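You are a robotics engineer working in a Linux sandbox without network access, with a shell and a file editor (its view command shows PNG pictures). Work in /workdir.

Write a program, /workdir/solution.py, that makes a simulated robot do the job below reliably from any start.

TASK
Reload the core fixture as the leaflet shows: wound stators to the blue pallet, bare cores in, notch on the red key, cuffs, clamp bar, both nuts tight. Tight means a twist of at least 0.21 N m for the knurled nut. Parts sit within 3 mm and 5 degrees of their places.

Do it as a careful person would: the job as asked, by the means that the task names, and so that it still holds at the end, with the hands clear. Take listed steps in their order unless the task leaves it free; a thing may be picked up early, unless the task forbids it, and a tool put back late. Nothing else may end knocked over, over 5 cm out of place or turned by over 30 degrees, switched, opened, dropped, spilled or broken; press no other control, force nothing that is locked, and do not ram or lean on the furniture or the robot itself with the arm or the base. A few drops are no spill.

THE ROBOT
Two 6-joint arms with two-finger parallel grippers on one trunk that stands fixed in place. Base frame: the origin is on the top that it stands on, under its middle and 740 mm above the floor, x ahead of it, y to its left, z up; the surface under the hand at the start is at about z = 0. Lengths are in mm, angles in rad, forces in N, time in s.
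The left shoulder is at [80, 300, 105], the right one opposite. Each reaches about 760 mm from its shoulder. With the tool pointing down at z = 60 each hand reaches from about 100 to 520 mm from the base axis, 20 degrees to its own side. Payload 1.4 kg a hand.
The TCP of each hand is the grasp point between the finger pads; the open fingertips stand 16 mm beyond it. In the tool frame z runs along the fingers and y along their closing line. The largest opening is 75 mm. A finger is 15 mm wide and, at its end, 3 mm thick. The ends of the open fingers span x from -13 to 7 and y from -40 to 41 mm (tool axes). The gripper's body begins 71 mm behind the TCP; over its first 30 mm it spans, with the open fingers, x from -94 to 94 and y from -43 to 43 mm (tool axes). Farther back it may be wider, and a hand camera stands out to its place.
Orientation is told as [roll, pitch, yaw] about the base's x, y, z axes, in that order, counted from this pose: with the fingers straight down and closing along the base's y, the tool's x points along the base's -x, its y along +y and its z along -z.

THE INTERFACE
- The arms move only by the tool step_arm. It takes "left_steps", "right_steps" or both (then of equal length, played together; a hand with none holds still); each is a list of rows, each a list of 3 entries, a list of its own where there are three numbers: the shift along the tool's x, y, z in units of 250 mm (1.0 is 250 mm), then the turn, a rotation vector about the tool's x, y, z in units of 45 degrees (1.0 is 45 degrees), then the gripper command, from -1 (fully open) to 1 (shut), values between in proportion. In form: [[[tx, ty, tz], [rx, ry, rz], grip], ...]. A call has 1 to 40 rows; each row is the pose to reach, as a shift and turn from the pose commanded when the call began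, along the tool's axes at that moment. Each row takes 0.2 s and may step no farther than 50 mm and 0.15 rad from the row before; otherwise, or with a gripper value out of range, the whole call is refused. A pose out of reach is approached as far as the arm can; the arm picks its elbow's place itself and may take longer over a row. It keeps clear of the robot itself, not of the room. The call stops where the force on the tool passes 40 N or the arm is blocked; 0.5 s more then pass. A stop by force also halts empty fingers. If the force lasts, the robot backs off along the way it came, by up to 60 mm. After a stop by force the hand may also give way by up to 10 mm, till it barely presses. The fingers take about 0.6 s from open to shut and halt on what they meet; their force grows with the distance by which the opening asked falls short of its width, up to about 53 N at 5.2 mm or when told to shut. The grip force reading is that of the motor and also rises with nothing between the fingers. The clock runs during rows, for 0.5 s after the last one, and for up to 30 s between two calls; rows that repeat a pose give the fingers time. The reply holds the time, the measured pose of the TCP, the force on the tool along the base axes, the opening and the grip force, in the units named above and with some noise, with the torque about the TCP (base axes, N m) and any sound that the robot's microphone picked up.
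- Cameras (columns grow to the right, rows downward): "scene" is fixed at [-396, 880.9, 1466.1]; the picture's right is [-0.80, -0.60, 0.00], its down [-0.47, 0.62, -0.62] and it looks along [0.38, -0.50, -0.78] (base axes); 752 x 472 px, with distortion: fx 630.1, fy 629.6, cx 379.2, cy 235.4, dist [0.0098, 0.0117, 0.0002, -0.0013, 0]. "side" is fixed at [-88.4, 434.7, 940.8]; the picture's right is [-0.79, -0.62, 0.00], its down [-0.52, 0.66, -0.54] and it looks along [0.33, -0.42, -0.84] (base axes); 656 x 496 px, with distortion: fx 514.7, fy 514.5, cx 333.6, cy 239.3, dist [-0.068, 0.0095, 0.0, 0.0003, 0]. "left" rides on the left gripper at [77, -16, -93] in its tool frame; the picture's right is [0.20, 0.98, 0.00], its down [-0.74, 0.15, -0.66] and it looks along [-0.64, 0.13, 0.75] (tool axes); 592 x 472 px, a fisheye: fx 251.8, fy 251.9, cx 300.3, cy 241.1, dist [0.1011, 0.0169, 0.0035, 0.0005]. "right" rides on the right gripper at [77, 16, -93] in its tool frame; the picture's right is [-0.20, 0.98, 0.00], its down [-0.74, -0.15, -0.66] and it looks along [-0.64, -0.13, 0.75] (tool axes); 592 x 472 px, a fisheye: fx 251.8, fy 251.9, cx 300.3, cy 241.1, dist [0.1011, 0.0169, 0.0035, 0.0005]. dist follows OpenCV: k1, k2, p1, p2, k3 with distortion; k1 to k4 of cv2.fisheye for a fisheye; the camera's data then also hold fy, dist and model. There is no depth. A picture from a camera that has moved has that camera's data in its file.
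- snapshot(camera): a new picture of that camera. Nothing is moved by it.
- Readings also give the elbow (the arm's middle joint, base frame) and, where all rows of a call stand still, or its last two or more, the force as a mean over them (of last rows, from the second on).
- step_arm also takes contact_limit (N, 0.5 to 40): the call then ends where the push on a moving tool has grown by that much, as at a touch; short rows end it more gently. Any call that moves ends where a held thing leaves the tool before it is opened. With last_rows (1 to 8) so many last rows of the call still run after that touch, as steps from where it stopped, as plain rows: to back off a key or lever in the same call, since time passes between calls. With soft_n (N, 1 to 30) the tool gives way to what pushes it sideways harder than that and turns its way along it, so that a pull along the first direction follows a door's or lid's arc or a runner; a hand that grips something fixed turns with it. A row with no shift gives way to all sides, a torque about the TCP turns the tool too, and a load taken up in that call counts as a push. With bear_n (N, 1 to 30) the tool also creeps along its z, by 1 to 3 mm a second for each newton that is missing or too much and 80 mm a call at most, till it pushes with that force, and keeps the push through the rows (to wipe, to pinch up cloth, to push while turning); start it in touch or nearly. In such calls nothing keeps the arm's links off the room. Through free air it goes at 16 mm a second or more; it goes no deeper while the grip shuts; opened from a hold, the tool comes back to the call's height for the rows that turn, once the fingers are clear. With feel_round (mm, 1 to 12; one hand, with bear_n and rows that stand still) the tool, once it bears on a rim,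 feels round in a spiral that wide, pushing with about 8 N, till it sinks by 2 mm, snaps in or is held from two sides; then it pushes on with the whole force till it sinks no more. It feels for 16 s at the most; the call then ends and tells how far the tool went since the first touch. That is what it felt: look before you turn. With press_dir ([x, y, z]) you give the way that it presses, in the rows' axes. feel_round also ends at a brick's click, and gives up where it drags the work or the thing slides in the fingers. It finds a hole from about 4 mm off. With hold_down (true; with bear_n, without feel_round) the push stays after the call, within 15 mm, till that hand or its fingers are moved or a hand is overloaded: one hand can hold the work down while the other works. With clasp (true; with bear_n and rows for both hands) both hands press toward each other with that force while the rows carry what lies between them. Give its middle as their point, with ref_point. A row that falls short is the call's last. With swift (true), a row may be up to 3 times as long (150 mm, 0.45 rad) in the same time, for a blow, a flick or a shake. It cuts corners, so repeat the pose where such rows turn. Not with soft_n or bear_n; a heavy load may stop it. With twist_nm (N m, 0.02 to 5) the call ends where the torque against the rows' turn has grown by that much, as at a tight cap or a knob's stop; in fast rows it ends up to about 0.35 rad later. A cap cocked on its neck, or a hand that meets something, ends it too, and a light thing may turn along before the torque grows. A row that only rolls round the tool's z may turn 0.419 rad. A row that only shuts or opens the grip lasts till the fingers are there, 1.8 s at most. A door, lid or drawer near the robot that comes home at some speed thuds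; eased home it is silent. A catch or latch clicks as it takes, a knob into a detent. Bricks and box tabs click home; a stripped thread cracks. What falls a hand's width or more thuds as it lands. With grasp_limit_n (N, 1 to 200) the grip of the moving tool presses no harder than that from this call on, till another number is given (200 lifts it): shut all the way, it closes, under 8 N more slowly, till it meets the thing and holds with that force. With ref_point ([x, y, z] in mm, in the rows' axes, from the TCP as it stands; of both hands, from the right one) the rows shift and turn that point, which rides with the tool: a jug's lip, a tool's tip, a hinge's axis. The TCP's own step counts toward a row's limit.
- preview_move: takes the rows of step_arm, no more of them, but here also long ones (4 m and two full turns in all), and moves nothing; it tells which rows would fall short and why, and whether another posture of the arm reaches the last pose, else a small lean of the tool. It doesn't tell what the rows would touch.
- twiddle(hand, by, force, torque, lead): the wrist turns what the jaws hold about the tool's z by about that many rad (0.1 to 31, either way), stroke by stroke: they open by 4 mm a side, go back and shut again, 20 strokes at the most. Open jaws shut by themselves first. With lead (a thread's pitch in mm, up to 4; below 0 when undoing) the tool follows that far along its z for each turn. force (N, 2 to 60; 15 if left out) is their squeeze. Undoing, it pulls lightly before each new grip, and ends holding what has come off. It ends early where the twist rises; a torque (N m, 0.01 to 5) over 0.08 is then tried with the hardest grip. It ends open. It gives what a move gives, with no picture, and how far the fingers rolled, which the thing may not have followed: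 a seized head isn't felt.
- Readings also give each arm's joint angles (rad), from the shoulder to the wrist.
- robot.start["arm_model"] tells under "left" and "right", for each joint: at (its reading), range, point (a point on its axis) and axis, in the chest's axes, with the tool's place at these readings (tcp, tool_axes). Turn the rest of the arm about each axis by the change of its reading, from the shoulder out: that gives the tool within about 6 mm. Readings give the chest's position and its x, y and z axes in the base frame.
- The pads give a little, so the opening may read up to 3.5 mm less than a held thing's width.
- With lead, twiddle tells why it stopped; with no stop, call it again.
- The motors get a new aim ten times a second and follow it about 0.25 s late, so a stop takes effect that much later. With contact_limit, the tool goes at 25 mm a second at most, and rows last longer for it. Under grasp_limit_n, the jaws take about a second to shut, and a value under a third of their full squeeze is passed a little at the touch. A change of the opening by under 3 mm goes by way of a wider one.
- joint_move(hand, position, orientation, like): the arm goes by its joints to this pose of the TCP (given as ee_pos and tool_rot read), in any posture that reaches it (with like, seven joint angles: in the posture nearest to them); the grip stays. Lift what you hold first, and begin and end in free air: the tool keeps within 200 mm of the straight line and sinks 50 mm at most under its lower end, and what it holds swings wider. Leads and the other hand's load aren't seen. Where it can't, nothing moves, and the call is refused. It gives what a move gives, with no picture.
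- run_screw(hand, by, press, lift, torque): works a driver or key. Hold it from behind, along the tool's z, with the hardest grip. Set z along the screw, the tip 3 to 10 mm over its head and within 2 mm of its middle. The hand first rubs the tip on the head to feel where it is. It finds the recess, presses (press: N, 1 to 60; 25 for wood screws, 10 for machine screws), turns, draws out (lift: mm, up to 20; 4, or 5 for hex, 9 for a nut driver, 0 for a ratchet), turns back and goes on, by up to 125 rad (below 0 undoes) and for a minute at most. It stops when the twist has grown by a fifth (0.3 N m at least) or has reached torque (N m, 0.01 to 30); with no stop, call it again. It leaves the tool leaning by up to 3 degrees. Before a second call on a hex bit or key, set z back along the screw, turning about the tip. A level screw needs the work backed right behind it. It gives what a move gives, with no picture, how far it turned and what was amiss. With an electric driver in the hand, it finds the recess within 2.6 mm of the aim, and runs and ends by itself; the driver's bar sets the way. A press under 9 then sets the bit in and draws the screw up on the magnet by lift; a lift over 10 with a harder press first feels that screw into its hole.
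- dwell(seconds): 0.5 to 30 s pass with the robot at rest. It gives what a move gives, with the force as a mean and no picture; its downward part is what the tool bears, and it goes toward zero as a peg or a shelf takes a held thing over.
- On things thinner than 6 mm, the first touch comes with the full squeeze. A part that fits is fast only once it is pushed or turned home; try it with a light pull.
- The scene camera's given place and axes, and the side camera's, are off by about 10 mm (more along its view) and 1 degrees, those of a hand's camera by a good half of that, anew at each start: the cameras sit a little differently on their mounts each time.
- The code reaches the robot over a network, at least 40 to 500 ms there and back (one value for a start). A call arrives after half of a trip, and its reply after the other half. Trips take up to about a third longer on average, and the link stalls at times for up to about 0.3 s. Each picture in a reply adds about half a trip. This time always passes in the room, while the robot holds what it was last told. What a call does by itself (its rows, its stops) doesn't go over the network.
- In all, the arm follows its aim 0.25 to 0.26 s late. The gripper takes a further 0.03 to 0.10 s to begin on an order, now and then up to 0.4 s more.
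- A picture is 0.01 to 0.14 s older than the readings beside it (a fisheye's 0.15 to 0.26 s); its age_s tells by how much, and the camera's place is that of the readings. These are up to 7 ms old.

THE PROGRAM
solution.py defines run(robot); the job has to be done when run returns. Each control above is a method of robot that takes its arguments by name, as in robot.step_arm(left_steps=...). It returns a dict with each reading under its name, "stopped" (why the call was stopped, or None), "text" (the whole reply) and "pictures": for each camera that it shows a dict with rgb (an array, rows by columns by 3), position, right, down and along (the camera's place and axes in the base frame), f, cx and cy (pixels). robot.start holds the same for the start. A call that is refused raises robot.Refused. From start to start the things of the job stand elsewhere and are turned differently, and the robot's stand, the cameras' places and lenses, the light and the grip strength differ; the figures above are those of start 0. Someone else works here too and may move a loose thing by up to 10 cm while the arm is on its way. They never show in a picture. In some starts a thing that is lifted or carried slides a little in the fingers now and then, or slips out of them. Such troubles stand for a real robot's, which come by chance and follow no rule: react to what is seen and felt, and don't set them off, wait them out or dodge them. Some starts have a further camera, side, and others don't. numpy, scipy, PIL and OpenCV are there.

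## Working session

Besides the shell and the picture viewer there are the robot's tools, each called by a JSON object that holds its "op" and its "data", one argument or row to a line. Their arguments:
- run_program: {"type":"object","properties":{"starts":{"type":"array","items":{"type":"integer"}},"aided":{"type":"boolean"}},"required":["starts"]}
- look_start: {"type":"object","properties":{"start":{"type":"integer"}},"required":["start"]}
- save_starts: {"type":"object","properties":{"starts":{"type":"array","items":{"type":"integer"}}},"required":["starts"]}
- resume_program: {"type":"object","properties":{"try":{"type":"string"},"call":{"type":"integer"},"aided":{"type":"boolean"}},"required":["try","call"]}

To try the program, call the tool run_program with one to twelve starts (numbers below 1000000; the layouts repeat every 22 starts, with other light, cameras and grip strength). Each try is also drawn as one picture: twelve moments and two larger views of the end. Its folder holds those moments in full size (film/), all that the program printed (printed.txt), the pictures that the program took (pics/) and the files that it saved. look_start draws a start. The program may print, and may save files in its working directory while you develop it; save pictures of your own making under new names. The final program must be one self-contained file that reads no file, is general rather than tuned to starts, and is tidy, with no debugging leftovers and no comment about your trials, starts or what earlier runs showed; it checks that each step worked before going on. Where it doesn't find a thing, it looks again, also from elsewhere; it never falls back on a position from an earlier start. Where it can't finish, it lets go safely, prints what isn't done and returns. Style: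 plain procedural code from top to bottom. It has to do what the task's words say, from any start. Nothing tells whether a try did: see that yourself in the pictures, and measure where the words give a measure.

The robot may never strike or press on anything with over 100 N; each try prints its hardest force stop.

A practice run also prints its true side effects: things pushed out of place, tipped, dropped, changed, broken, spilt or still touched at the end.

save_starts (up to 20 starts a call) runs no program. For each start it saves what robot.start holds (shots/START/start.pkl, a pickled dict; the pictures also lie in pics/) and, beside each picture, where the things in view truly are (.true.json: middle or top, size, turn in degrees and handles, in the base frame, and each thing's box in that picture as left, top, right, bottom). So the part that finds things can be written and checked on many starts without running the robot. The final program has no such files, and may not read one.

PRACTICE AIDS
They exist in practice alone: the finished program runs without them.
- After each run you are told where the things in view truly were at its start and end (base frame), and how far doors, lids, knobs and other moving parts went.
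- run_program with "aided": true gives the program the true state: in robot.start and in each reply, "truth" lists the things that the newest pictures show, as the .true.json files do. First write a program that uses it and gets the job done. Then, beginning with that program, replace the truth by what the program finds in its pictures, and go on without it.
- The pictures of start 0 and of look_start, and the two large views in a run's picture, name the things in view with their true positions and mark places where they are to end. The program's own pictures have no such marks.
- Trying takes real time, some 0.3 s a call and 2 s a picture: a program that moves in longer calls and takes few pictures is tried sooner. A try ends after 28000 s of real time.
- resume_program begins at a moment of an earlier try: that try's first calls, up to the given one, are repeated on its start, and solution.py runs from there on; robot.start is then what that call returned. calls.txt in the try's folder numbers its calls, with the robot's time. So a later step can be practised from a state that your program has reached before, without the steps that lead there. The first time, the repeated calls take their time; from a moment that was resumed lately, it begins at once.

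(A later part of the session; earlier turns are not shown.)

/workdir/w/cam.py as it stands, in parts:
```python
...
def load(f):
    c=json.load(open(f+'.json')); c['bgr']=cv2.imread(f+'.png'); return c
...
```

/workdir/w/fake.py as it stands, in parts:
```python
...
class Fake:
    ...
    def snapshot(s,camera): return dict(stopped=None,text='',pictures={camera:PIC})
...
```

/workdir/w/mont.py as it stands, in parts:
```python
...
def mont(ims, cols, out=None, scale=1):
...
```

View /workdir/runs/038_start421/film.png

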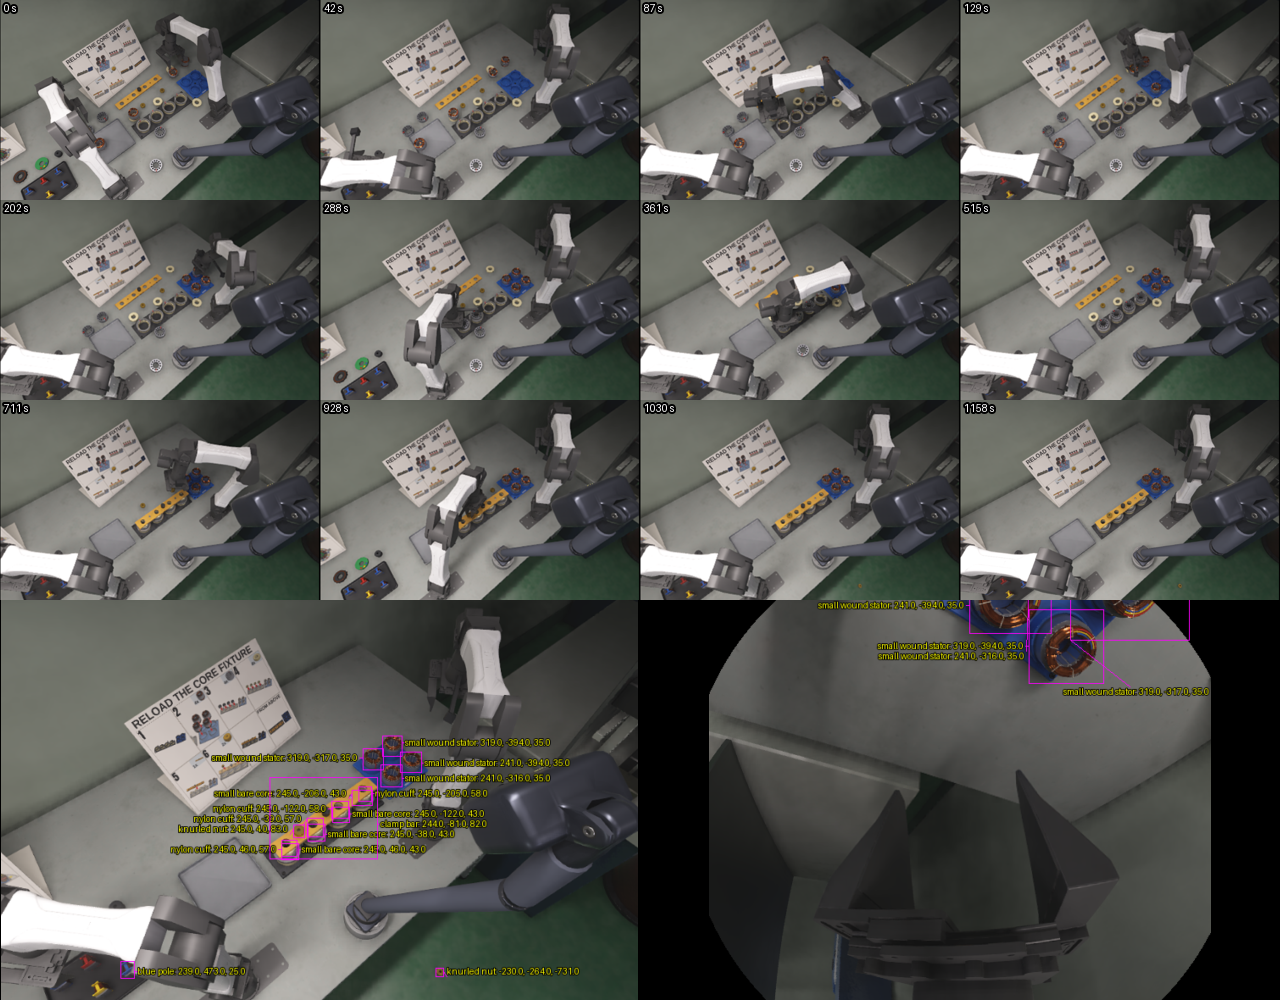

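```bash
cd /workdir/runs/038_start421; ls; ls pics | wc -l; wc calls.txt; sed -n 1,3p calls.txt | cut -c1-300; sed -n '335,440p' calls.txt | cut -c1-170
```

```text
calls.txt
film
film.png
pics
printed.txt
solution.py
260
 476 1904 9926 calls.txt
1 1.6 s step_arm
2 2.5 s joint_move
3 5.3 s step_arm
335 798.5 s step_arm
336 800.1 s step_arm
337 807.5 s step_arm
338 809.2 s step_arm
339 816.6 s step_arm
340 818.2 s step_arm
341 825.7 s step_arm
342 827.4 s step_arm
343 834.8 s step_arm
344 836.5 s step_arm
345 843.9 s step_arm
346 845.6 s step_arm
347 853.0 s step_arm
348 854.7 s step_arm
349 862.3 s step_arm
350 863.9 s step_arm
351 871.4 s step_arm
352 873.0 s step_arm
353 880.5 s step_arm
354 882.4 s step_arm
355 889.8 s step_arm
356 891.4 s step_arm
357 899.1 s step_arm
358 900.7 s step_arm
359 908.2 s step_arm
360 909.9 s step_arm
361 917.5 s step_arm
362 919.2 s step_arm
363 920.8 s step_arm
364 922.4 s step_arm
365 923.8 s step_arm
366 925.3 s step_arm
367 926.7 s step_arm
368 928.2 s step_arm
369 929.7 s step_arm
370 931.1 s step_arm
371 932.5 s step_arm
372 934.0 s step_arm
373 935.2 s step_arm
374 936.9 s step_arm
375 944.5 s step_arm
376 946.2 s step_arm
377 947.8 s step_arm
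378 949.5 s step_arm
379 951.5 s step_arm
380 951.7 s snapshot
381 962.6 s step_arm
382 966.9 s step_arm
383 967.0 s snapshot
384 971.3 s step_arm
385 973.4 s step_arm
386 974.4 s step_arm
387 975.4 s step_arm
388 976.5 s step_arm
389 977.5 s step_arm
390 978.5 s step_arm
391 980.2 s step_arm
392 982.4 s step_arm
393 987.7 s step_arm
394 989.4 s step_arm
395 991.6 s step_arm
396 994.5 s step_arm
397 994.6 s snapshot
398 996.6 s step_arm
399 996.7 s snapshot
400 999.0 s step_arm
401 999.1 s snapshot
402 1001.6 s step_arm
403 1001.7 s snapshot
404 1004.5 s step_arm
405 1004.6 s snapshot
406 1009.8 s step_arm
407 1009.9 s snapshot
408 1014.0 s step_arm
409 1014.1 s snapshot
410 1018.6 s step_arm
411 1018.7 s snapshot
412 1022.2 s step_arm
413 1022.4 s snapshot
414 1029.8 s step_arm
415 1032.1 s step_arm
416 1032.2 s snapshot
417 1035.0 s step_arm
418 1035.2 s snapshot
419 1038.6 s step_arm
420 1038.8 s snapshot
421 1041.6 s step_arm
422 1041.7 s snapshot
423 1044.8 s step_arm
424 1044.9 s snapshot
425 1048.8 s step_arm
426 1048.9 s snapshot
427 1052.1 s step_arm
428 1052.2 s snapshot
429 1056.5 s step_arm
430 1056.6 s snapshot
431 1060.2 s step_arm
432 1060.4 s snapshot
433 1065.0 s step_arm
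434 1065.1 s snapshot
435 1073.3 s step_arm
436 1076.7 s step_arm
437 1076.9 s snapshot
438 1081.2 s step_arm
439 1081.3 s snapshot
440 1084.6 s step_arm
```

```bash
cd /workdir/runs/038_start421; ls pics | grep png | awk -F_ '$1>=0' | tail -52 | head -22; cat ../../w/mont.py | head -30; cat ../../w/wrap.py
```

```text
318_right.png
324_right.png
326_right.png
334_right.png
340_right.png
342_right.png
353_right.png
355_right.png
357_right.png
361_left.png
363_left.png
370_left.png
429_left.png
432_right.png
447_right.png
449_right.png
451_right.png
453_right.png
455_right.png
457_right.png
459_right.png
461_right.png
import cv2, numpy as np, sys, pickle, json
def mont(ims, cols, out=None, scale=1):
    h=max(i.shape[0] for i in ims); w=max(i.shape[1] for i in ims)
    rows=(len(ims)+cols-1)//cols
    M=np.zeros((rows*h,cols*w,3),np.uint8)
    for k,i in enumerate(ims):
        M[k//cols*h:k//cols*h+i.shape[0],k%cols*w:k%cols*w+i.shape[1]]=i
    if scale!=1: M=cv2.resize(M,None,fx=scale,fy=scale,interpolation=cv2.INTER_CUBIC if scale>1 else cv2.INTER_AREA)
    if out: cv2.imwrite(out,M)
    return M
"""dev wrapper: logs calls, views and states of sol.py"""
import pickle, time, traceback, copy, numpy as np, cv2
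np.set_printoptions(precision=1,suppress=True,linewidth=200)
cv2.setNumThreads(1)
class Log:
    def __init__(s,robot,sol,n0=0):
        s.robot,s.sol,s.n=robot,sol,n0; s.start=robot.start; s.Refused=robot.Refused; s.f=open('log.pk','wb'); s.t=open('trace.txt','w'); s.t0=time.time(); s.depth=0; s.cap=n0+800; s.truth=s.last=None
    def put(s,*a): pickle.dump(a,s.f); s.f.flush()
    def say(s,*a): print('[%d]'%s.n,*a,file=s.t,flush=True)
    def __getattr__(s,name):
        def call(**k):
            if s.n>=s.cap: raise RuntimeError('call cap')
            try: r=getattr(s.robot,name)(**k)
            except s.Refused as e: s.say('REFUSED',name,e); s.put('refused',s.n,name,k,str(e)); raise
            s.n+=1; d={a:b for a,b in r.items() if a not in('pictures','truth')}
            if name=='snapshot': d['pictures']={c:dict(p,rgb=np.array(p['rgb'])) for c,p in r['pictures'].items()}
            s.last=s.last if name=='snapshot' else r; s.truth=r.get('truth'); d['truth']=s.truth and [t for t in s.truth if any(w in str(t.get('name')) for w in ('core','stator','cuff','knurled','clamp','pallet'))]
            s.put('call',s.n,name,k,d)
            if r.get('stopped'): s.say('STOPPED',name,r['stopped'])
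            extra=[l for l in r['text'].split('\n') if l and not l.startswith(('left','right','clock','chest')) and name!='snapshot']
            if extra: s.say(name,' | '.join(extra)[:400])
            return r
        return call
def instrument(L):
    S=L.sol
    def state(room=False): return dict(belief=S.belief,arms=S.arms,world={k:v for k,v in S.world.items() if room or k!='room'})
    def hook(name,after=None,before=None):
        f=getattr(S,name)
        def g(*a,**k):
            b=before(*a,**k) if before else None
            r=f(*a,**k)
            if after: after(r,b,*a,**k)
            return r
        setattr(S,name,g)
    def P(p): return '%s t%.0f y%.0f'%(p[0],np.degrees(S.tilt_of(p)),np.degrees(S.heading_of(p)))
    L.tracks=[]
    NAMES=dict(stator='small wound stator',core='small bare core',cuff='nylon cuff',bar='clamp bar',nut='knurled nut')
    def T(kind,at):
        c=[t for t in L.truth or [] if t['name']==NAMES[kind]]
        if not c: return ''
        t=min(c,key=lambda t:np.linalg.norm((np.array(t['centre'])-at)*[1,1,.3])); return 'T%s y%d t%d'%(np.array(t['centre']).astype(int),t['yaw'],t['tilt'])
    def rel(hand):
        a=S.arms[hand]; g=L.plan; now=S.compose(S.tool_pose(hand),a['hold']); goal=g['goal']
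        if g['seat']: goal=(S.seat_pose(g['seat'])[0],goal[1])
        return '%s r%s'%(now[0]-goal[0],np.degrees(S.to_vector(now[1]@goal[1].T)).round().astype(int))
    def a_cmd(r,b,robot,hand,aims,*a,**k):
        arm=S.arms[hand]; L.put('cmd',L.n,hand,b,aims,arm['joints'],arm['way'],arm['part'] and arm['part']['kind'],r is not None)
        L.reply=r
    hook('command',a_cmd,lambda robot,hand,*a,**k:(S.arms[hand]['aim'],S.arms[hand]['joints']))
    def a_look(v,b,robot,hand): L.view=v; L.put('look',L.n,hand,{k:v[k] for k in('hand','joints','way','width','load','pose','tool','fit')},state())
    hook('look',a_look)
    hook('fit_belief',lambda r,b,view,*a:view.update(fit=max([view.get('fit',(0,0,1e9)),(r['seen'],r['hits'],r['surprise'])],key=lambda f:f[1]-f[2])))
    def a_map(r,b,views):
        L.put('map',L.n,[{k:v[k] for k in('hand','joints','way','width','load')} for v in views],state(True))
        L.say('map',r,'%.0fs'%(time.time()-L.t0),'; '.join('%s%s%.2f'%(p['kind'],p['pose'][0].round(),p['score']) for p in S.world.get('parts',[])))
    hook('map_bench',a_map)
    hook('choose_move',None,lambda kind:L.put('state',L.n,kind,state()))
    def a_plan(r,b,part,*a,**k): L.plan=r; L.say('plan',part['kind'],P(part['pose']),r.get('hand'),'c%.0f'%r['cost'],'seat',r.get('seat'),'th%.1f'%np.arccos(-r['hold'][1][2,2].clip(-1,1)) if 'hold' in r else '','' if r.get('seat',1) else P(r['goal']))
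    hook('plan_part',a_plan)
    def a_find(r,b,part,view,*a,**k):
        L.put('fit',L.n,part['kind'],part['pose'],part['score'],False); L.say(' find',r,'s%.2f'%part['score'],'d',part['pose'][0]-b[0],'r',np.degrees(S.to_vector(part['pose'][1]@b[1].T)),'t%.0f'%np.degrees(S.tilt_of(part['pose'])),'loc%s'%np.round(view['fit']),T(part['kind'],part['pose'][0]))
    hook('find_again',a_find,lambda part,*a,**k:part['pose'])
    def a_hold(r,b,robot,hand,*a,**k):
        arm=S.arms[hand]; h=arm['hold']; n=L.plan['hold']; L.put('fit',L.n,arm['part']['kind'],h,arm['part']['score'],True)
        L.say(' hold','s%.2f'%arm['part']['score'],'d',h[0]-n[0],'r',np.degrees(S.to_vector(h[1]@n[1].T)),'loc%s'%np.round(L.view['fit']),'now',rel(hand))
    hook('measure_hold',a_hold)
    def b_open(robot,hand,o):
        if o==0 and not S.arms[hand]['part']:
            g=L.plan; now=S.compose(S.invert(S.tool_pose(hand)),g['part']['pose']); L.say(' shut at',now[0]-g['hold'][0])
    hook('set_opening',lambda r,b,robot,hand,o:L.say(' width %.1f'%r) if o==0 and not S.arms[hand]['part'] else 0,b_open)
    hook('pick',lambda r,b,*a:0 if r else L.say('PICK FAILED'))
    def a_wob(r,b,robot,hand,*a): L.say('  wobble',bool(r),rel(hand),'F',L.reply and np.array(L.reply[hand+'_contact_force']),'w%.1f'%S.arms[hand]['width'])
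    hook('wobble',a_wob)
    hook('track_part',lambda r,b,*a,**k:L.tracks.append(r))
    def b_seat(part,view): L.tracks.clear(); return part['pose']
    def a_seat(r,b,part,view):
        pose,sc=L.tracks[0]; d=S.difference(pose,b); L.put('fit',L.n,part['kind'],pose,sc,False)
        L.say('SEATED' if r else 'NOT SEATED',part['kind'],'s%.2f'%sc,d[:3],np.degrees(d[3:]),'loc%s'%np.round(view['fit']),T(part['kind'],b[0]))
    hook('is_seated',a_seat,b_seat)
    def a_turn(r,b,robot,hand,seat,hold,heights,headings,*a):
        if len(headings)>1 and headings[0]>headings[-1] or len(headings)==1: L.say('   turn',bool(r),'h%.1f'%np.min(heights),'by%.1f'%(headings[0]-headings[-1]),S.compose(S.tool_pose(hand),hold)[0]-S.seat_pose(seat)[0],'Tz%.2f'%L.last[hand+'_wrist_torque'][2],'w%.1f'%S.arms[hand]['width'],T('nut',S.seat_pose(seat)[0]))
    hook('turn_nut',a_turn)
    hook('start_nut',lambda r,*a:L.say(' start_nut',r))
    disc=S.discover
    def discover(kind,views):
        if len(views)==1: L.say(' discover',kind,'...')
        for p in disc(kind,views):
            if len(views)==1: L.say(' discover',kind,P(p['pose']),'s%.2f'%p['score'],T(kind,p['pose'][0])); L.put('fit',L.n,kind,p['pose'],p['score'],False)
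            yield p
    S.discover=discover
    def a_exam(r,b,p,views): L.put('fit',L.n,p['kind'],p['pose'],p['score'],False); L.say('  examine',len(views),P(p['pose']),'s%.2f'%p['score'],T(p['kind'],p['pose'][0]))
    hook('examine',a_exam)
    hook('inspect',lambda r,b,robot,p:L.say('INSPECTED',p['kind'],r))
    hook('leads_up',lambda r,*a:L.say('LEADS_UP',r))
    hook('lead_marks',lambda r,*a:L.say('   leads %.2f'%r))
    for name in ('search_near','search_bench','make_room','set_down','spare_goal','recheck'): hook(name,None,lambda *a,name=name:L.say(name.upper()))
    hook('bring',lambda r,*a:r or L.say('BRING FAILED'))
    hook('tighten',lambda r,*a:L.say(' tighten',r))
def records(run):
    f=open(f'/workdir/runs/{run}/log.pk','rb')
    while True:
        try: yield pickle.load(f)
        except EOFError: return
def restore(S,run,n):
    room=None
    for r in records(run):
        if r[0]=='map': room=r[3]['world']['room']
        if r[0] in('state','look') and r[1]==n: st=r[-1]
    S.prepare_shapes(); S.belief.update(st['belief']); S.arms.update(st['arms']); S.world.update(st['world'])
    if room is not None: S.world['room']=room
def guarded(robot,sol,work,n0=0):
    L=Log(robot,sol,n0); instrument(L)
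    try: work(L)
    except Exception: L.say(traceback.format_exc()); print('EXC',traceback.format_exc()[-300:])
    L.put('state',L.n,'end',dict(belief=sol.belief,arms=sol.arms,world={k:v for k,v in sol.world.items() if k!='room'})); L.say('end %.0fs real %.0fs cpu'%(time.time()-L.t0,time.process_time()))
```

```bash
cd /workdir/w; python -c "
import cv2,mont
d='/workdir/runs/038_start421/pics/'
mont.mont([cv2.imread(d+n+'.png') for n in ('429_left','432_right','447_right','449_right','451_right','453_right')],3,'a.png',0.8)"; sed -n '378,400p' ../runs/038_start421/calls.txt | tr '\n' ';'
```

```text
378 949.5 s step_arm;379 951.5 s step_arm;380 951.7 s snapshot;381 962.6 s step_arm;382 966.9 s step_arm;383 967.0 s snapshot;384 971.3 s step_arm;385 973.4 s step_arm;386 974.4 s step_arm;387 975.4 s step_arm;388 976.5 s step_arm;389 977.5 s step_arm;390 978.5 s step_arm;391 980.2 s step_arm;392 982.4 s step_arm;393 987.7 s step_arm;394 989.4 s step_arm;395 991.6 s step_arm;396 994.5 s step_arm;397 994.6 s snapshot;398 996.6 s step_arm;399 996.7 s snapshot;400 999.0 s step_arm;
```

View /workdir/w/a.png

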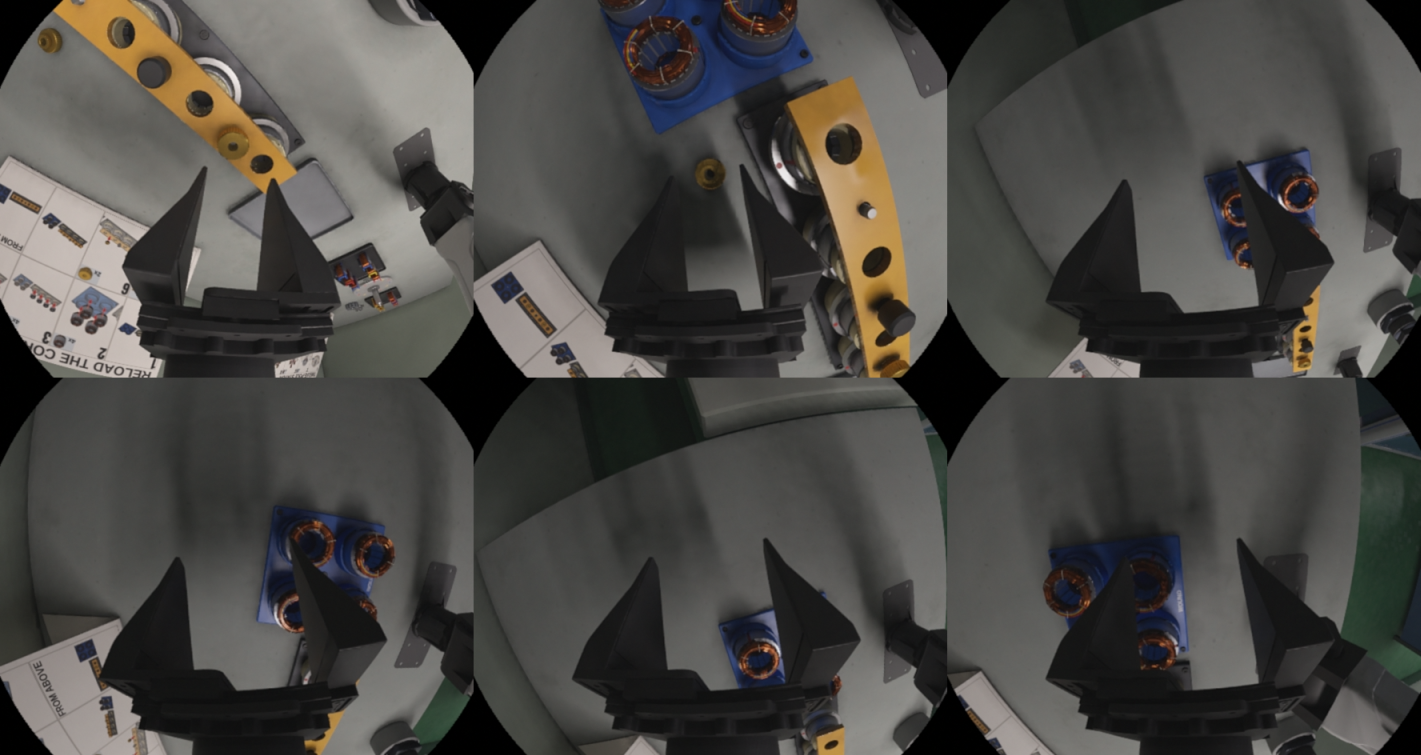

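```bash
cd /workdir/runs/038_start421/pics; python -c "
import json,numpy as np
np.set_printoptions(precision=0,suppress=True)
for n in ('432_right','447_right','449_right','451_right','453_right','455_right'):
    d=json.load(open(n+'.json')); p=np.array(d['position']); r=np.array(d['along'])-0.3*np.array(d['down']); print(n,p,p-r*p[2]/r[2], np.round(np.array(d['right'])*100))
"; cat ../printed.txt; cat /workdir/w/slipstat.py | head -40
```

```text
432_right [ 307. -226.  187.] [ 317. -255.    0.] [-89.  44. -11.]
447_right [ 331. -511.  293.] [ 370. -510.    0.] [-94.  32. -12.]
449_right [ 390. -401.  266.] [ 409. -424.    0.] [-99. -11.  -6.]
451_right [ 328. -548.  269.] [ 325. -592.    0.] [-95.  31.  -4.]
453_right [ 212. -456.  235.] [ 193. -463.    0.] [-99.   9.   8.]
455_right [ 390. -447.  236.] [ 435. -464.    0.] [-98.   7. -19.]
Not done: both nuts tight.
import glob,re,sys,collections
tries=0;rows=[]
for pat in sys.argv[1:]:
  for f in sorted(glob.glob('/workdir/runs/%s*/trace.txt'%pat)):
    L=open(f).read().split('\n'); tries+=1
    for i,l in enumerate(L):
        if 'STOPPED' in l and 'dev slip' not in l and 'force' not in l:
            kind=[m.group(1) for x in L[:i] if (m:=re.search(r'plan (\w+)',x))][-1]
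            nxt=[x for x in L[i+1:i+60] if re.search(r'(examine|find|discover).*T\[',x)]
            stage=[x for x in L[i+1:i+6] if re.search('BRING|wobble|PICK|find|turn',x)]
            rows.append((f.split('/')[-2],l.split()[0],kind,l.split('STOPPED')[1][10:60],stage and stage[0].split()[1],nxt and re.search(r'T\[.*',nxt[0]).group(0)))
print(tries,len(rows))
for r in rows: print(*r)
```

```bash
cd /workdir/w; python -c "
import cv2,mont
d='/workdir/runs/038_start421/pics/'
a=cv2.imread(d+'432_right.png')[170:270,245:345]; b=cv2.imread(d+'429_left.png')[0:100,10:110]; c=cv2.imread(d+'429_left.png')[130:230,240:340]
mont.mont([a,b,c],3,'a.png',4)"; ls -d ../runs/*start{311,333,355,377,399} 2>/dev/null; ls ../runs/038_start421/pics | grep png | tr '\n' ' '
```

```text
../runs/024_start311
../runs/025_start311
../runs/026_start311
../runs/027_start311
../runs/028_start311
../runs/029_start355
../runs/031_start377
../runs/032_start377
../runs/033_start377
../runs/036_start399
000_left.png 000_right.png 000_scene.png 000_side.png 010_right.png 013_right.png 015_right.png 017_right.png 020_right.png 022_right.png 024_right.png 027_right.png 031_left.png 033_left.png 035_left.png 038_left.png 041_left.png 043_left.png 045_left.png 048_left.png 052_right.png 060_right.png 068_right.png 070_right.png 078_right.png 086_right.png 088_right.png 096_right.png 103_right.png 106_right.png 113_right.png 120_right.png 124_left.png 131_left.png 138_left.png 140_left.png 147_left.png 154_left.png 158_right.png 164_right.png 172_right.png 179_right.png 181_right.png 192_right.png 194_right.png 199_left.png 201_left.png 205_right.png 211_right.png 218_right.png 220_right.png 222_right.png 224_right.png 226_right.png 229_left.png 232_left.png 234_left.png 237_right.png 239_right.png 241_right.png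 243_right.png 246_right.png 248_right.png 250_right.png 252_right.png 255_left.png 259_right.png 265_right.png 272_right.png 274_right.png 276_right.png 282_right.png 289_right.png 292_left.png 299_left.png 305_left.png 308_right.png 310_right.png 318_right.png 324_right.png 326_right.png 334_right.png 340_right.png 342_right.png 353_right.png 355_right.png 357_right.png 361_left.png 363_left.png 370_left.png 429_left.png 432_right.png 447_right.png 449_right.png 451_right.png 453_right.png 455_right.png 457_right.png 459_right.png 461_right.png 463_right.png 467_left.png 469_left.png 471_left.png 473_left.png 475_left.png 477_left.png 479_left.png 481_left.png 483_left.png 485_left.png 488_right.png 490_right.png 493_right.png 495_right.png 497_right.png 499_right.png 501_right.png 503_right.png 505_right.png 508_left.png 510_left.png 512_left.png 514_left.png 516_left.png 518_left.png 520_left.png 523_left.png 526_right.png 528_right.png 
```

View /workdir/w/a.png

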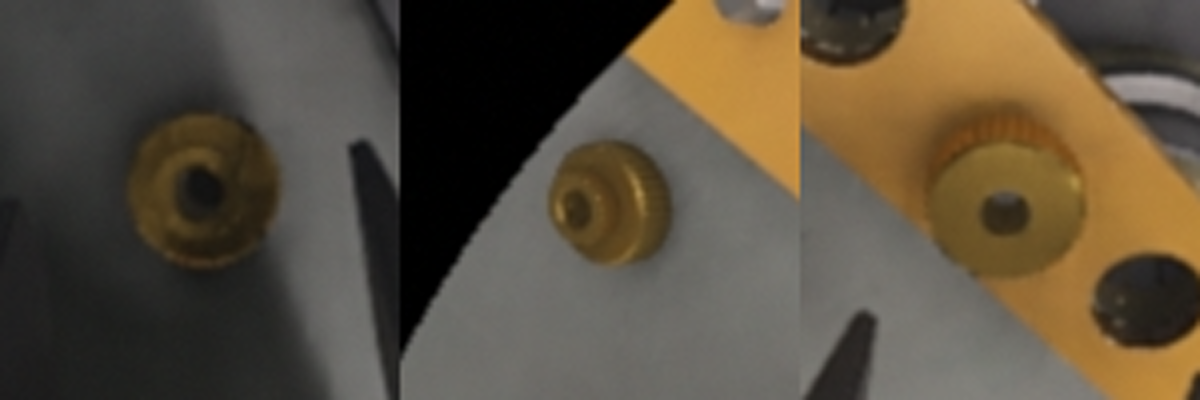

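```bash
cd /workdir/w; python -c "
import cv2,mont
d='/workdir/runs/038_start421/pics/'
mont.mont([cv2.imread(d+n+'.png') for n in ('334_right','340_right','342_right','353_right','355_right','357_right')],3,'a.png',0.8)"; sed -n '290,322p' ../runs/038_start421/calls.txt | tr '\n' ';'; cd ../runs/038_start421/pics; python -c "
import json,numpy as np
np.set_printoptions(precision=0,suppress=True)
for n in ('334_right','340_right','342_right','353_right','355_right','357_right'):
    d=json.load(open(n+'.json')); p=np.array(d['position']); r=np.array(d['along'])-0.3*np.array(d['down']); print(n,p,p-r*p[2]/r[2], np.round(np.array(d['right'])*100))
"
```

```text
290 674.9 s step_arm;291 675.0 s snapshot;292 677.0 s step_arm;293 681.8 s step_arm;294 686.5 s step_arm;295 689.0 s step_arm;296 691.2 s step_arm;297 691.3 s snapshot;298 697.5 s step_arm;299 697.6 s snapshot;300 699.2 s step_arm;301 701.2 s step_arm;302 702.8 s step_arm;303 705.3 s step_arm;304 707.4 s step_arm;305 709.3 s step_arm;306 711.3 s step_arm;307 712.3 s joint_move;308 713.9 s step_arm;309 714.0 s snapshot;310 717.5 s step_arm;311 717.6 s snapshot;312 724.5 s step_arm;313 724.6 s snapshot;314 728.8 s step_arm;315 729.6 s joint_move;316 737.8 s step_arm;317 737.9 s snapshot;318 747.0 s step_arm;319 747.1 s snapshot;320 748.6 s step_arm;321 750.9 s step_arm;322 752.5 s step_arm;334_right [149. -62. 213.] [303. -84.   0.] [21. 98.  6.]
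340_right [148. -64. 220.] [308. -87.  -0.] [20. 98.  5.]
342_right [ 383. -245.  169.] [ 362. -172.    0.] [-96. -28.  -0.]
353_right [ 275. -180.  255.] [ 272. -155.    0.] [-51. -85.  -8.]
355_right [ 306. -227.  214.] [ 333. -223.    0.] [-94.  31. -11.]
357_right [ 401. -192.  160.] [ 318. -222.   -0.] [ 87. -30. -39.]
```

View /workdir/w/a.png

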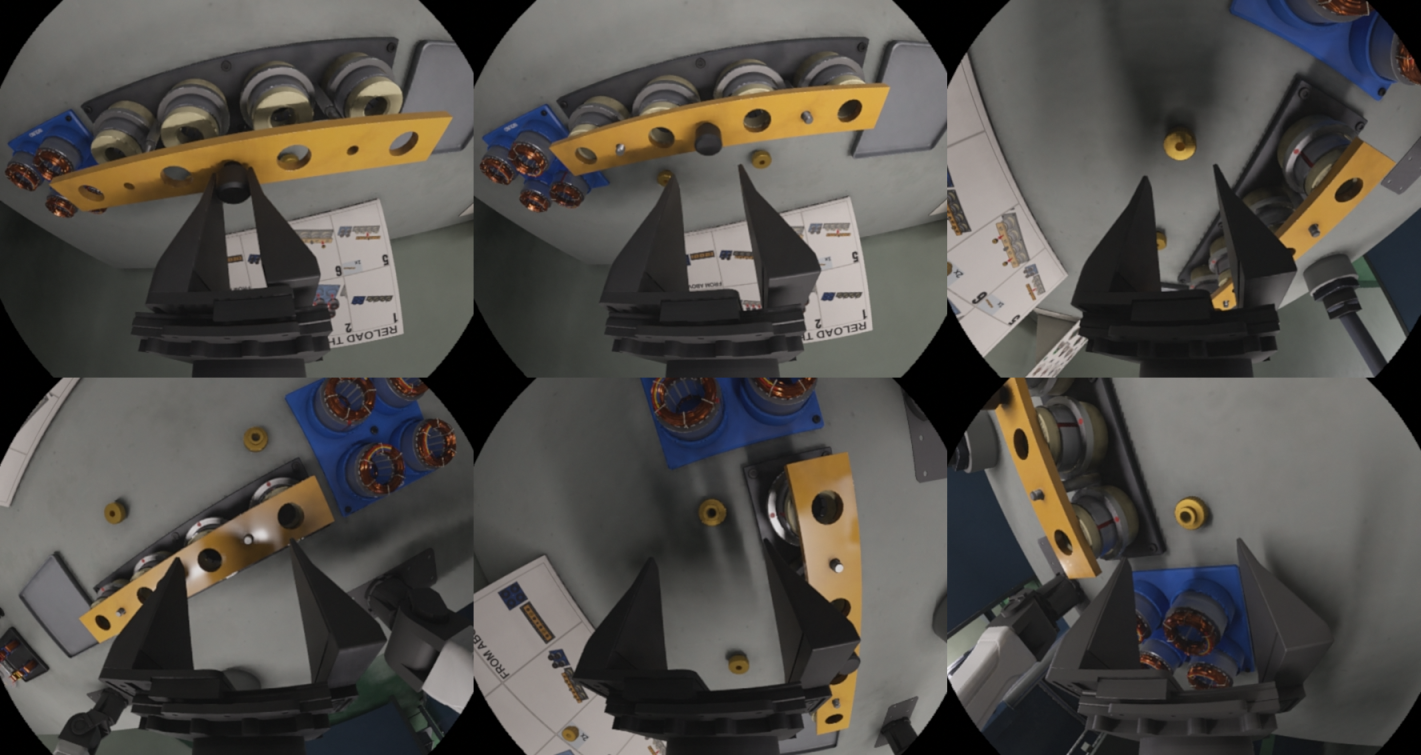

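```bash
cd /workdir; cat > solution.py <<'EOF'
def run(robot):
    s = robot.start
    print(s["stopped"]); print(s["text"][:1500])
    for k in range(4):
        for cam in ("right", "scene"):
            r = robot.snapshot(camera=cam)
            print(r["clock"], cam, [(t["centre"], t.get("tilt")) for t in r.get("truth") or [] if t["name"] == "knurled nut"])
        robot.dwell(seconds=0.5)
EOF
```

```text
(no output)
```

{"op": "resume_program", "data": {
  "try": "038_start421",
  "call": 393,
  "aided": true
}}

```text
start 421: the program crashed; ended at 988 s after 1 calls; force stops 0; side effects: fx nut on the floor; picture: runs/039_start421/film.png
truly, at the start (base frame, mm): small wound stator middle [297.0, 266.0, 29.0], turned -144.0 degrees; small bare core middle [429.0, 185.0, 13.0], turned 101.0 degrees; nylon cuff middle [325.0, 55.0, 9.0], turned -85.0 degrees; small wound stator middle [412.0, -292.0, 31.0], turned 82.0 degrees; small bare core middle [405.0, 280.0, 13.0], turned -5.0 degrees; nylon cuff middle [320.0, -103.0, 9.0], turned -107.0 degrees; small wound stator middle [325.0, 50.0, 42.0], turned -57.0 degrees; small bare core middle [168.0, 1.0, 13.0], turned -139.0 degrees; nylon cuff middle [177.0, -266.0, 9.0], turned -145.0 degrees; small wound stator middle [438.0, -417.0, 25.0], turned 167.0 degrees; small bare core middle [51.0, 118.0, 13.0], turned 55.0 degrees; nylon cuff middle [454.0, -309.0, 13.0], turned 37.0 degrees; clamp bar middle [448.0, -68.0, 16.0], turned -86.0 degrees; knurled nut middle [352.0, -24.0, 9.0], turned 128.0 degrees; knurled nut middle [362.0, -170.0, 9.0], turned 176.0 degrees; grey core tray middle [289.0, 210.0, 7.0], turned -90.0 degrees
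truly, at the end (base frame, mm): small wound stator middle [319.0, -394.0, 35.0], turned -170.0 degrees; small bare core middle [245.0, 46.0, 43.0], turned -91.0 degrees; nylon cuff middle [245.0, 46.0, 57.0], turned -179.0 degrees; small wound stator middle [319.0, -317.0, 35.0], turned 66.0 degrees; small bare core middle [245.0, -38.0, 43.0], turned -90.0 degrees; nylon cuff middle [245.0, -122.0, 58.0], turned -17.0 degrees; small wound stator middle [241.0, -316.0, 35.0], turned 96.0 degrees; small bare core middle [245.0, -122.0, 43.0], turned -90.0 degrees; nylon cuff middle [245.0, -205.0, 58.0], turned 156.0 degrees; small wound stator middle [241.0, -394.0, 35.0], turned 156.0 degrees; small bare core middle [245.0, -206.0, 43.0], turned -91.0 degrees; nylon cuff middle [245.0, -39.0, 57.0], turned 143.0 degrees; clamp bar middle [244.0, -81.0, 82.0], turned -90.0 degrees; knurled nut middle [245.0, 4.0, 83.0], turned 125.0 degrees; knurled nut middle [129.0, -556.0, 14.0], turned -170.0 degrees; blue pole middle [239.0, 473.0, 25.0], turned 180.0 degrees
None
clock: 987.7
left_ee_pos: [254.3, 492.9, 191.7]
left_tool_rot: [-0.038, -0.326, 0.821]
left_contact_force: [0.8, 2.7, 2.5]
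left_wrist_torque: [0.02, 0.05, 0.05]
left_gripper_width: 43.9
left_grasp_force: 0.0
left_joint angles: [-0.805, -0.098, 0.0, 1.644, 1.267, 1.536, 0.014]
left_elbow: [55.5, 299.0, 366.3]
right_ee_pos: [353.4, -512.4, 49.0]
right_tool_rot: [0.004, -0.777, 0.854]
right_contact_force: [0.0, -0.6, 1.5]
right_wrist_torque: [0.0, 0.1, 0.0]
right_gripper_width: 0.1
right_grasp_force: 38.1
right_joint angles: [-0.86, 0.445, 0.0, 1.653, 1.187, 0.805, -1.773]
right_elbow: [146.0, -400.8, 342.5]
right joints allow a turn about the tool's z of: [4.014, -0.175]
chest position: [0.1, 0.2, 105.0]
chest axes: [[1.0, 0.0, 0.0], [0.0, 1.0, 0.0], [0.0, 0.0, 1.0]]
Traceback (most recent call last):
  File "solution.py", line 7, in run
    print(r["clock"], cam, [(t["centre"], t.get("tilt")) for t in r.get("truth") or [] if t["name"] == "knurled nut"])
          ~^^^^^^^^^
KeyError: 'clock'
```

```bash
cd /workdir; cp w/final_038.py solution.py
```

```text
(no output)
```

```bash
cd /workdir; cmp solution.py w/final_038.py && echo "solution.py = final_038"; cat > w/probe.py <<'EOF'
def run(robot):
    s = robot.start
    print(s["stopped"], s["right_ee_pos"], s["right_tool_rot"], s["right_gripper_width"], s["right_grasp_force"])
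    for k in range(2):
        r = robot.snapshot(camera="right")
        print([(t["centre"], t.get("tilt")) for t in r.get("truth") or [] if t["name"] == "knurled nut"])
        r = robot.dwell(seconds=1.0)
        print(r["right_gripper_width"])
EOF
cp w/probe.py solution.py
```

```text
solution.py = final_038
```

{"op": "resume_program", "data": {
  "try": "038_start421",
  "call": 392,
  "aided": true
}}

```text
start 421: the program ran to its end; ended at 986 s after 4 calls; force stops 0; side effects: fx nut is still touched; picture: runs/040_start421/film.png
truly, at the start (base frame, mm): small wound stator middle [297.0, 266.0, 29.0], turned -144.0 degrees; small bare core middle [429.0, 185.0, 13.0], turned 101.0 degrees; nylon cuff middle [325.0, 55.0, 9.0], turned -85.0 degrees; small wound stator middle [412.0, -292.0, 31.0], turned 82.0 degrees; small bare core middle [405.0, 280.0, 13.0], turned -5.0 degrees; nylon cuff middle [320.0, -103.0, 9.0], turned -107.0 degrees; small wound stator middle [325.0, 50.0, 42.0], turned -57.0 degrees; small bare core middle [168.0, 1.0, 13.0], turned -139.0 degrees; nylon cuff middle [177.0, -266.0, 9.0], turned -145.0 degrees; small wound stator middle [438.0, -417.0, 25.0], turned 167.0 degrees; small bare core middle [51.0, 118.0, 13.0], turned 55.0 degrees; nylon cuff middle [454.0, -309.0, 13.0], turned 37.0 degrees; clamp bar middle [448.0, -68.0, 16.0], turned -86.0 degrees; knurled nut middle [352.0, -24.0, 9.0], turned 128.0 degrees; knurled nut middle [362.0, -170.0, 9.0], turned 176.0 degrees; grey core tray middle [289.0, 210.0, 7.0], turned -90.0 degrees
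truly, at the end (base frame, mm): small wound stator middle [319.0, -394.0, 35.0], turned -170.0 degrees; small bare core middle [245.0, 46.0, 43.0], turned -91.0 degrees; nylon cuff middle [245.0, 46.0, 57.0], turned -179.0 degrees; small wound stator middle [319.0, -317.0, 35.0], turned 66.0 degrees; small bare core middle [245.0, -38.0, 43.0], turned -90.0 degrees; nylon cuff middle [245.0, -122.0, 58.0], turned -17.0 degrees; small wound stator middle [241.0, -316.0, 35.0], turned 96.0 degrees; small bare core middle [245.0, -122.0, 43.0], turned -90.0 degrees; nylon cuff middle [245.0, -205.0, 58.0], turned 156.0 degrees; small wound stator middle [241.0, -394.0, 35.0], turned 156.0 degrees; small bare core middle [245.0, -206.0, 43.0], turned -91.0 degrees; nylon cuff middle [245.0, -39.0, 57.0], turned 143.0 degrees; clamp bar middle [244.0, -81.0, 82.0], turned -90.0 degrees; knurled nut middle [245.0, 4.0, 83.0], turned 125.0 degrees; knurled nut middle [329.0, -221.0, 49.0], turned -53.0 degrees; blue pole middle [239.0, 473.0, 25.0], turned 180.0 degrees
None [329.5, -215.1, 58.3] [-0.038, 0.555, 1.259] 26.9 49.5
[([245.0, 4.0, 83.0], 0), ([329.0, -221.0, 48.0], 179)]
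26.9
[([245.0, 4.0, 83.0], 0), ([329.0, -221.0, 49.0], 179)]
26.9
```

```bash
cd /workdir; cp w/final_038.py solution.py; ls runs/040_start421/pics
```

```text
444_right.json
444_right.png
446_right.json
446_right.png
```

```bash
cd /workdir/w; python -c "
import cv2,mont
a=cv2.imread('/workdir/runs/040_start421/pics/444_right.png')
b=cv2.resize(a[160:300,220:395],(592,472),interpolation=cv2.INTER_CUBIC)
b=cv2.convertScaleAbs(b,alpha=1.8)
mont.mont([a,b],2,'a.png')"
```

```text
(no output)
```

View /workdir/w/a.png

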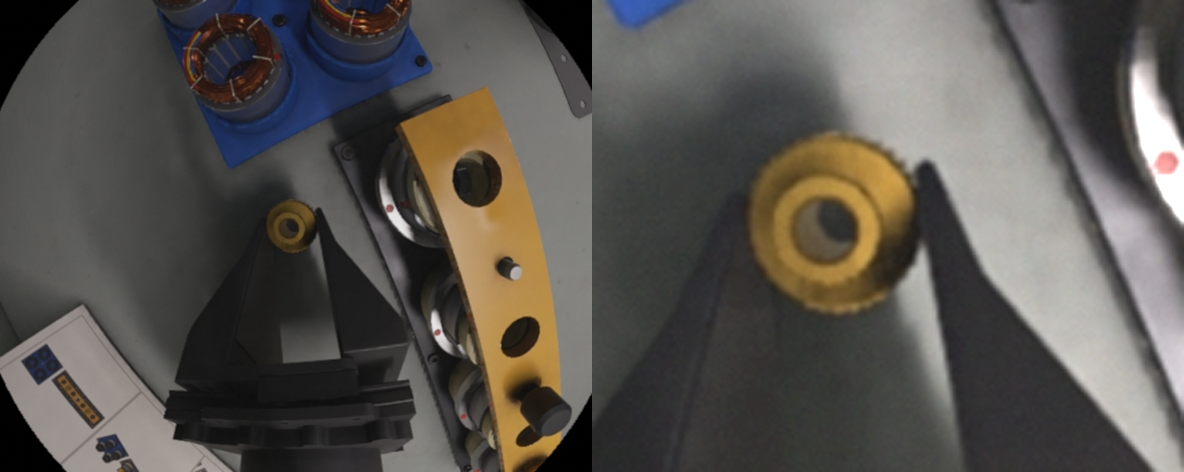

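```bash
cd /workdir/w; python slipstat.py 019 020 021 022 023 026 029 037 | cut -c1-150; grep -l "" ../runs/0{23,26,29,37}_*/trace.txt | wc -l; for f in ../runs/0{23,26,29,37}_*/trace.txt; do grep -H -B3 "BRING FAILED" $f | grep -c STOPPED >/dev/null; n=$(grep -c "BRING FAILED" $f); s=$(grep -c STOPPED $f); [ $n -gt $s ] && echo $f bringfail $n stopped $s; done
```

```text
80 28
020_start232 [154] core stopped in row 7 (left hand): the held thing left  PICK T[473 153  13] y10 t0
020_start233 [47] stator stopped in row 8 (right hand): the held thing left PICK T[148   4  25] y25 t0
020_start236 [61] stator stopped in row 11 (right hand): the held thing lef BRING T[330  95  25] y93 t0
020_start237 [91] stator stopped in row 7 (left hand): the held thing left  PICK T[230 335  29] y-30 t180
021_start252 [115] core stopped in row 33 (left hand): the arm was blocked [] T[144  -9  13] y-156 t0
021_start252 [188] core stopped in row 7 (right hand): the held thing left find T[286 261  28] y-169 t90
021_start252 [250] core stopped in row 8 (right hand): the held thing left BRING T[310 -80  30] y100 t15
021_start252 [370] core stopped in row 9 (right hand): the held thing left BRING T[  97 -101   13] y-63 t0
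021_start253 [146] stator stopped in row 28 (left hand): the arm was blocked [] T[105  37  25] y179 t0
021_start254 [252] nut stopped in row 9 (right hand): the held thing left [] T[ 94 -13  14] y58 t90
022_start266 [78] stator stopped in row 11 (right hand): the held thing lef BRING T[151 165  25] y84 t180
022_start267 [96] stator stopped in row 8 (right hand): the held thing left BRING T[ 541 -388   28] y57 t90
022_start267 [216] core stopped in row 8 (left hand): the held thing left  BRING T[422 176  13] y101 t0
022_start272 [168] core stopped in row 9 (left hand): the held thing left  BRING T[130 299  28] y103 t90
022_start282 [88] stator stopped in row 18 (right hand): the held thing lef BRING T[ 361 -248   28] y-163 t90
023_start289 [47] stator stopped in row 7 (right hand): the held thing left find T[323  52  42] y-57 t0
023_start291 [130] core stopped in row 8 (left hand): the held thing left  BRING T[445 427  13] y160 t0
023_start295 [150] core stopped in row 8 (left hand): the held thing left  find T[184 301  17] y142 t0
026_start330 [178] core stopped in row 8 (right hand): the held thing left BRING T[123 148  13] y-107 t0
026_start339 [140] core stopped in row 8 (left hand): the held thing left  BRING T[169 312  22] y3 t167
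026_start339 [354] nut stopped in row 8 (right hand): the held thing left BRING T[288 -89   9] y-35 t0
026_start340 [127] core stopped in row 10 (right hand): the held thing lef BRING T[142   5  13] y-146 t0
026_start344 [48] stator stopped in row 8 (right hand): the held thing left BRING T[ 328 -340   28] y172 t90
029_start359 [181] core stopped in row 5 (right hand): the held thing left BRING T[ 89 -96  13] y-176 t0
029_start371 [47] stator stopped in row 22 (right hand): the held thing lef BRING T[ 276 -152   45] y85 t129
029_start371 [100] stator stopped in row 8 (right hand): the held thing left find T[ 275 -150   46] y90 t152
037_start412 [129] core stopped in row 10 (left hand): the held thing left BRING T[311 251  17] y-64 t0
037_start419 [125] core stopped in row 7 (left hand): the held thing left  find T[287 264  22] y22 t12
48
```

```bash
cd /workdir/w; cat > endv.py <<'EOF'
import sys,glob,json,cv2,numpy as np,mont
run=sys.argv[1]; ims=[]
for d in sorted(glob.glob('/workdir/runs/%s_start*'%run)):
    best=None
    files=sorted(f for f in glob.glob(d+'/pics/*.png') if 'left' in f or 'right' in f)
    for f in files[int(len(files)*.55):]:
        im=cv2.imread(f); g=cv2.GaussianBlur(im.astype(np.float32),(0,0),1)+8
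        m=((g[...,0]>1.9*g[...,2])&(g[...,0]>1.4*g[...,1])).astype(np.uint8)
        m=cv2.morphologyEx(m,cv2.MORPH_CLOSE,np.ones((15,15),np.uint8))
        n,l,st,c=cv2.connectedComponentsWithStats(m)
        if n<2: continue
        k=1+st[1:,4].argmax(); x,y,w,h,a=st[k]
        cop=((g[...,2]>1.5*g[...,1])&(g[...,2]>2*g[...,0]))[max(y-15,0):y+h+15,max(x-15,0):x+w+15].sum()
        s=cop*(1 if y>8 and x>8 and x+w<584 else .4)
        if not best or s>best[0]: best=(s,im,x+w//2,y+h//2,max(w,h)//2+25)
    s,im,x,y,r=best
    im=cv2.copyMakeBorder(im,300,300,300,300,cv2.BORDER_CONSTANT)[300+y-r:300+y+r,300+x-r:300+x+r]
    im=cv2.resize(im,(380,380),interpolation=cv2.INTER_CUBIC); im=cv2.convertScaleAbs(im,alpha=min(2.2,215/np.percentile(im,99)))
    cv2.putText(im,d[-3:],(4,20),0,.7,(255,255,255),2); ims.append(im)
mont.mont(ims,4,'b.png')
EOF
python endv.py 038
```

```text
(no output)
```

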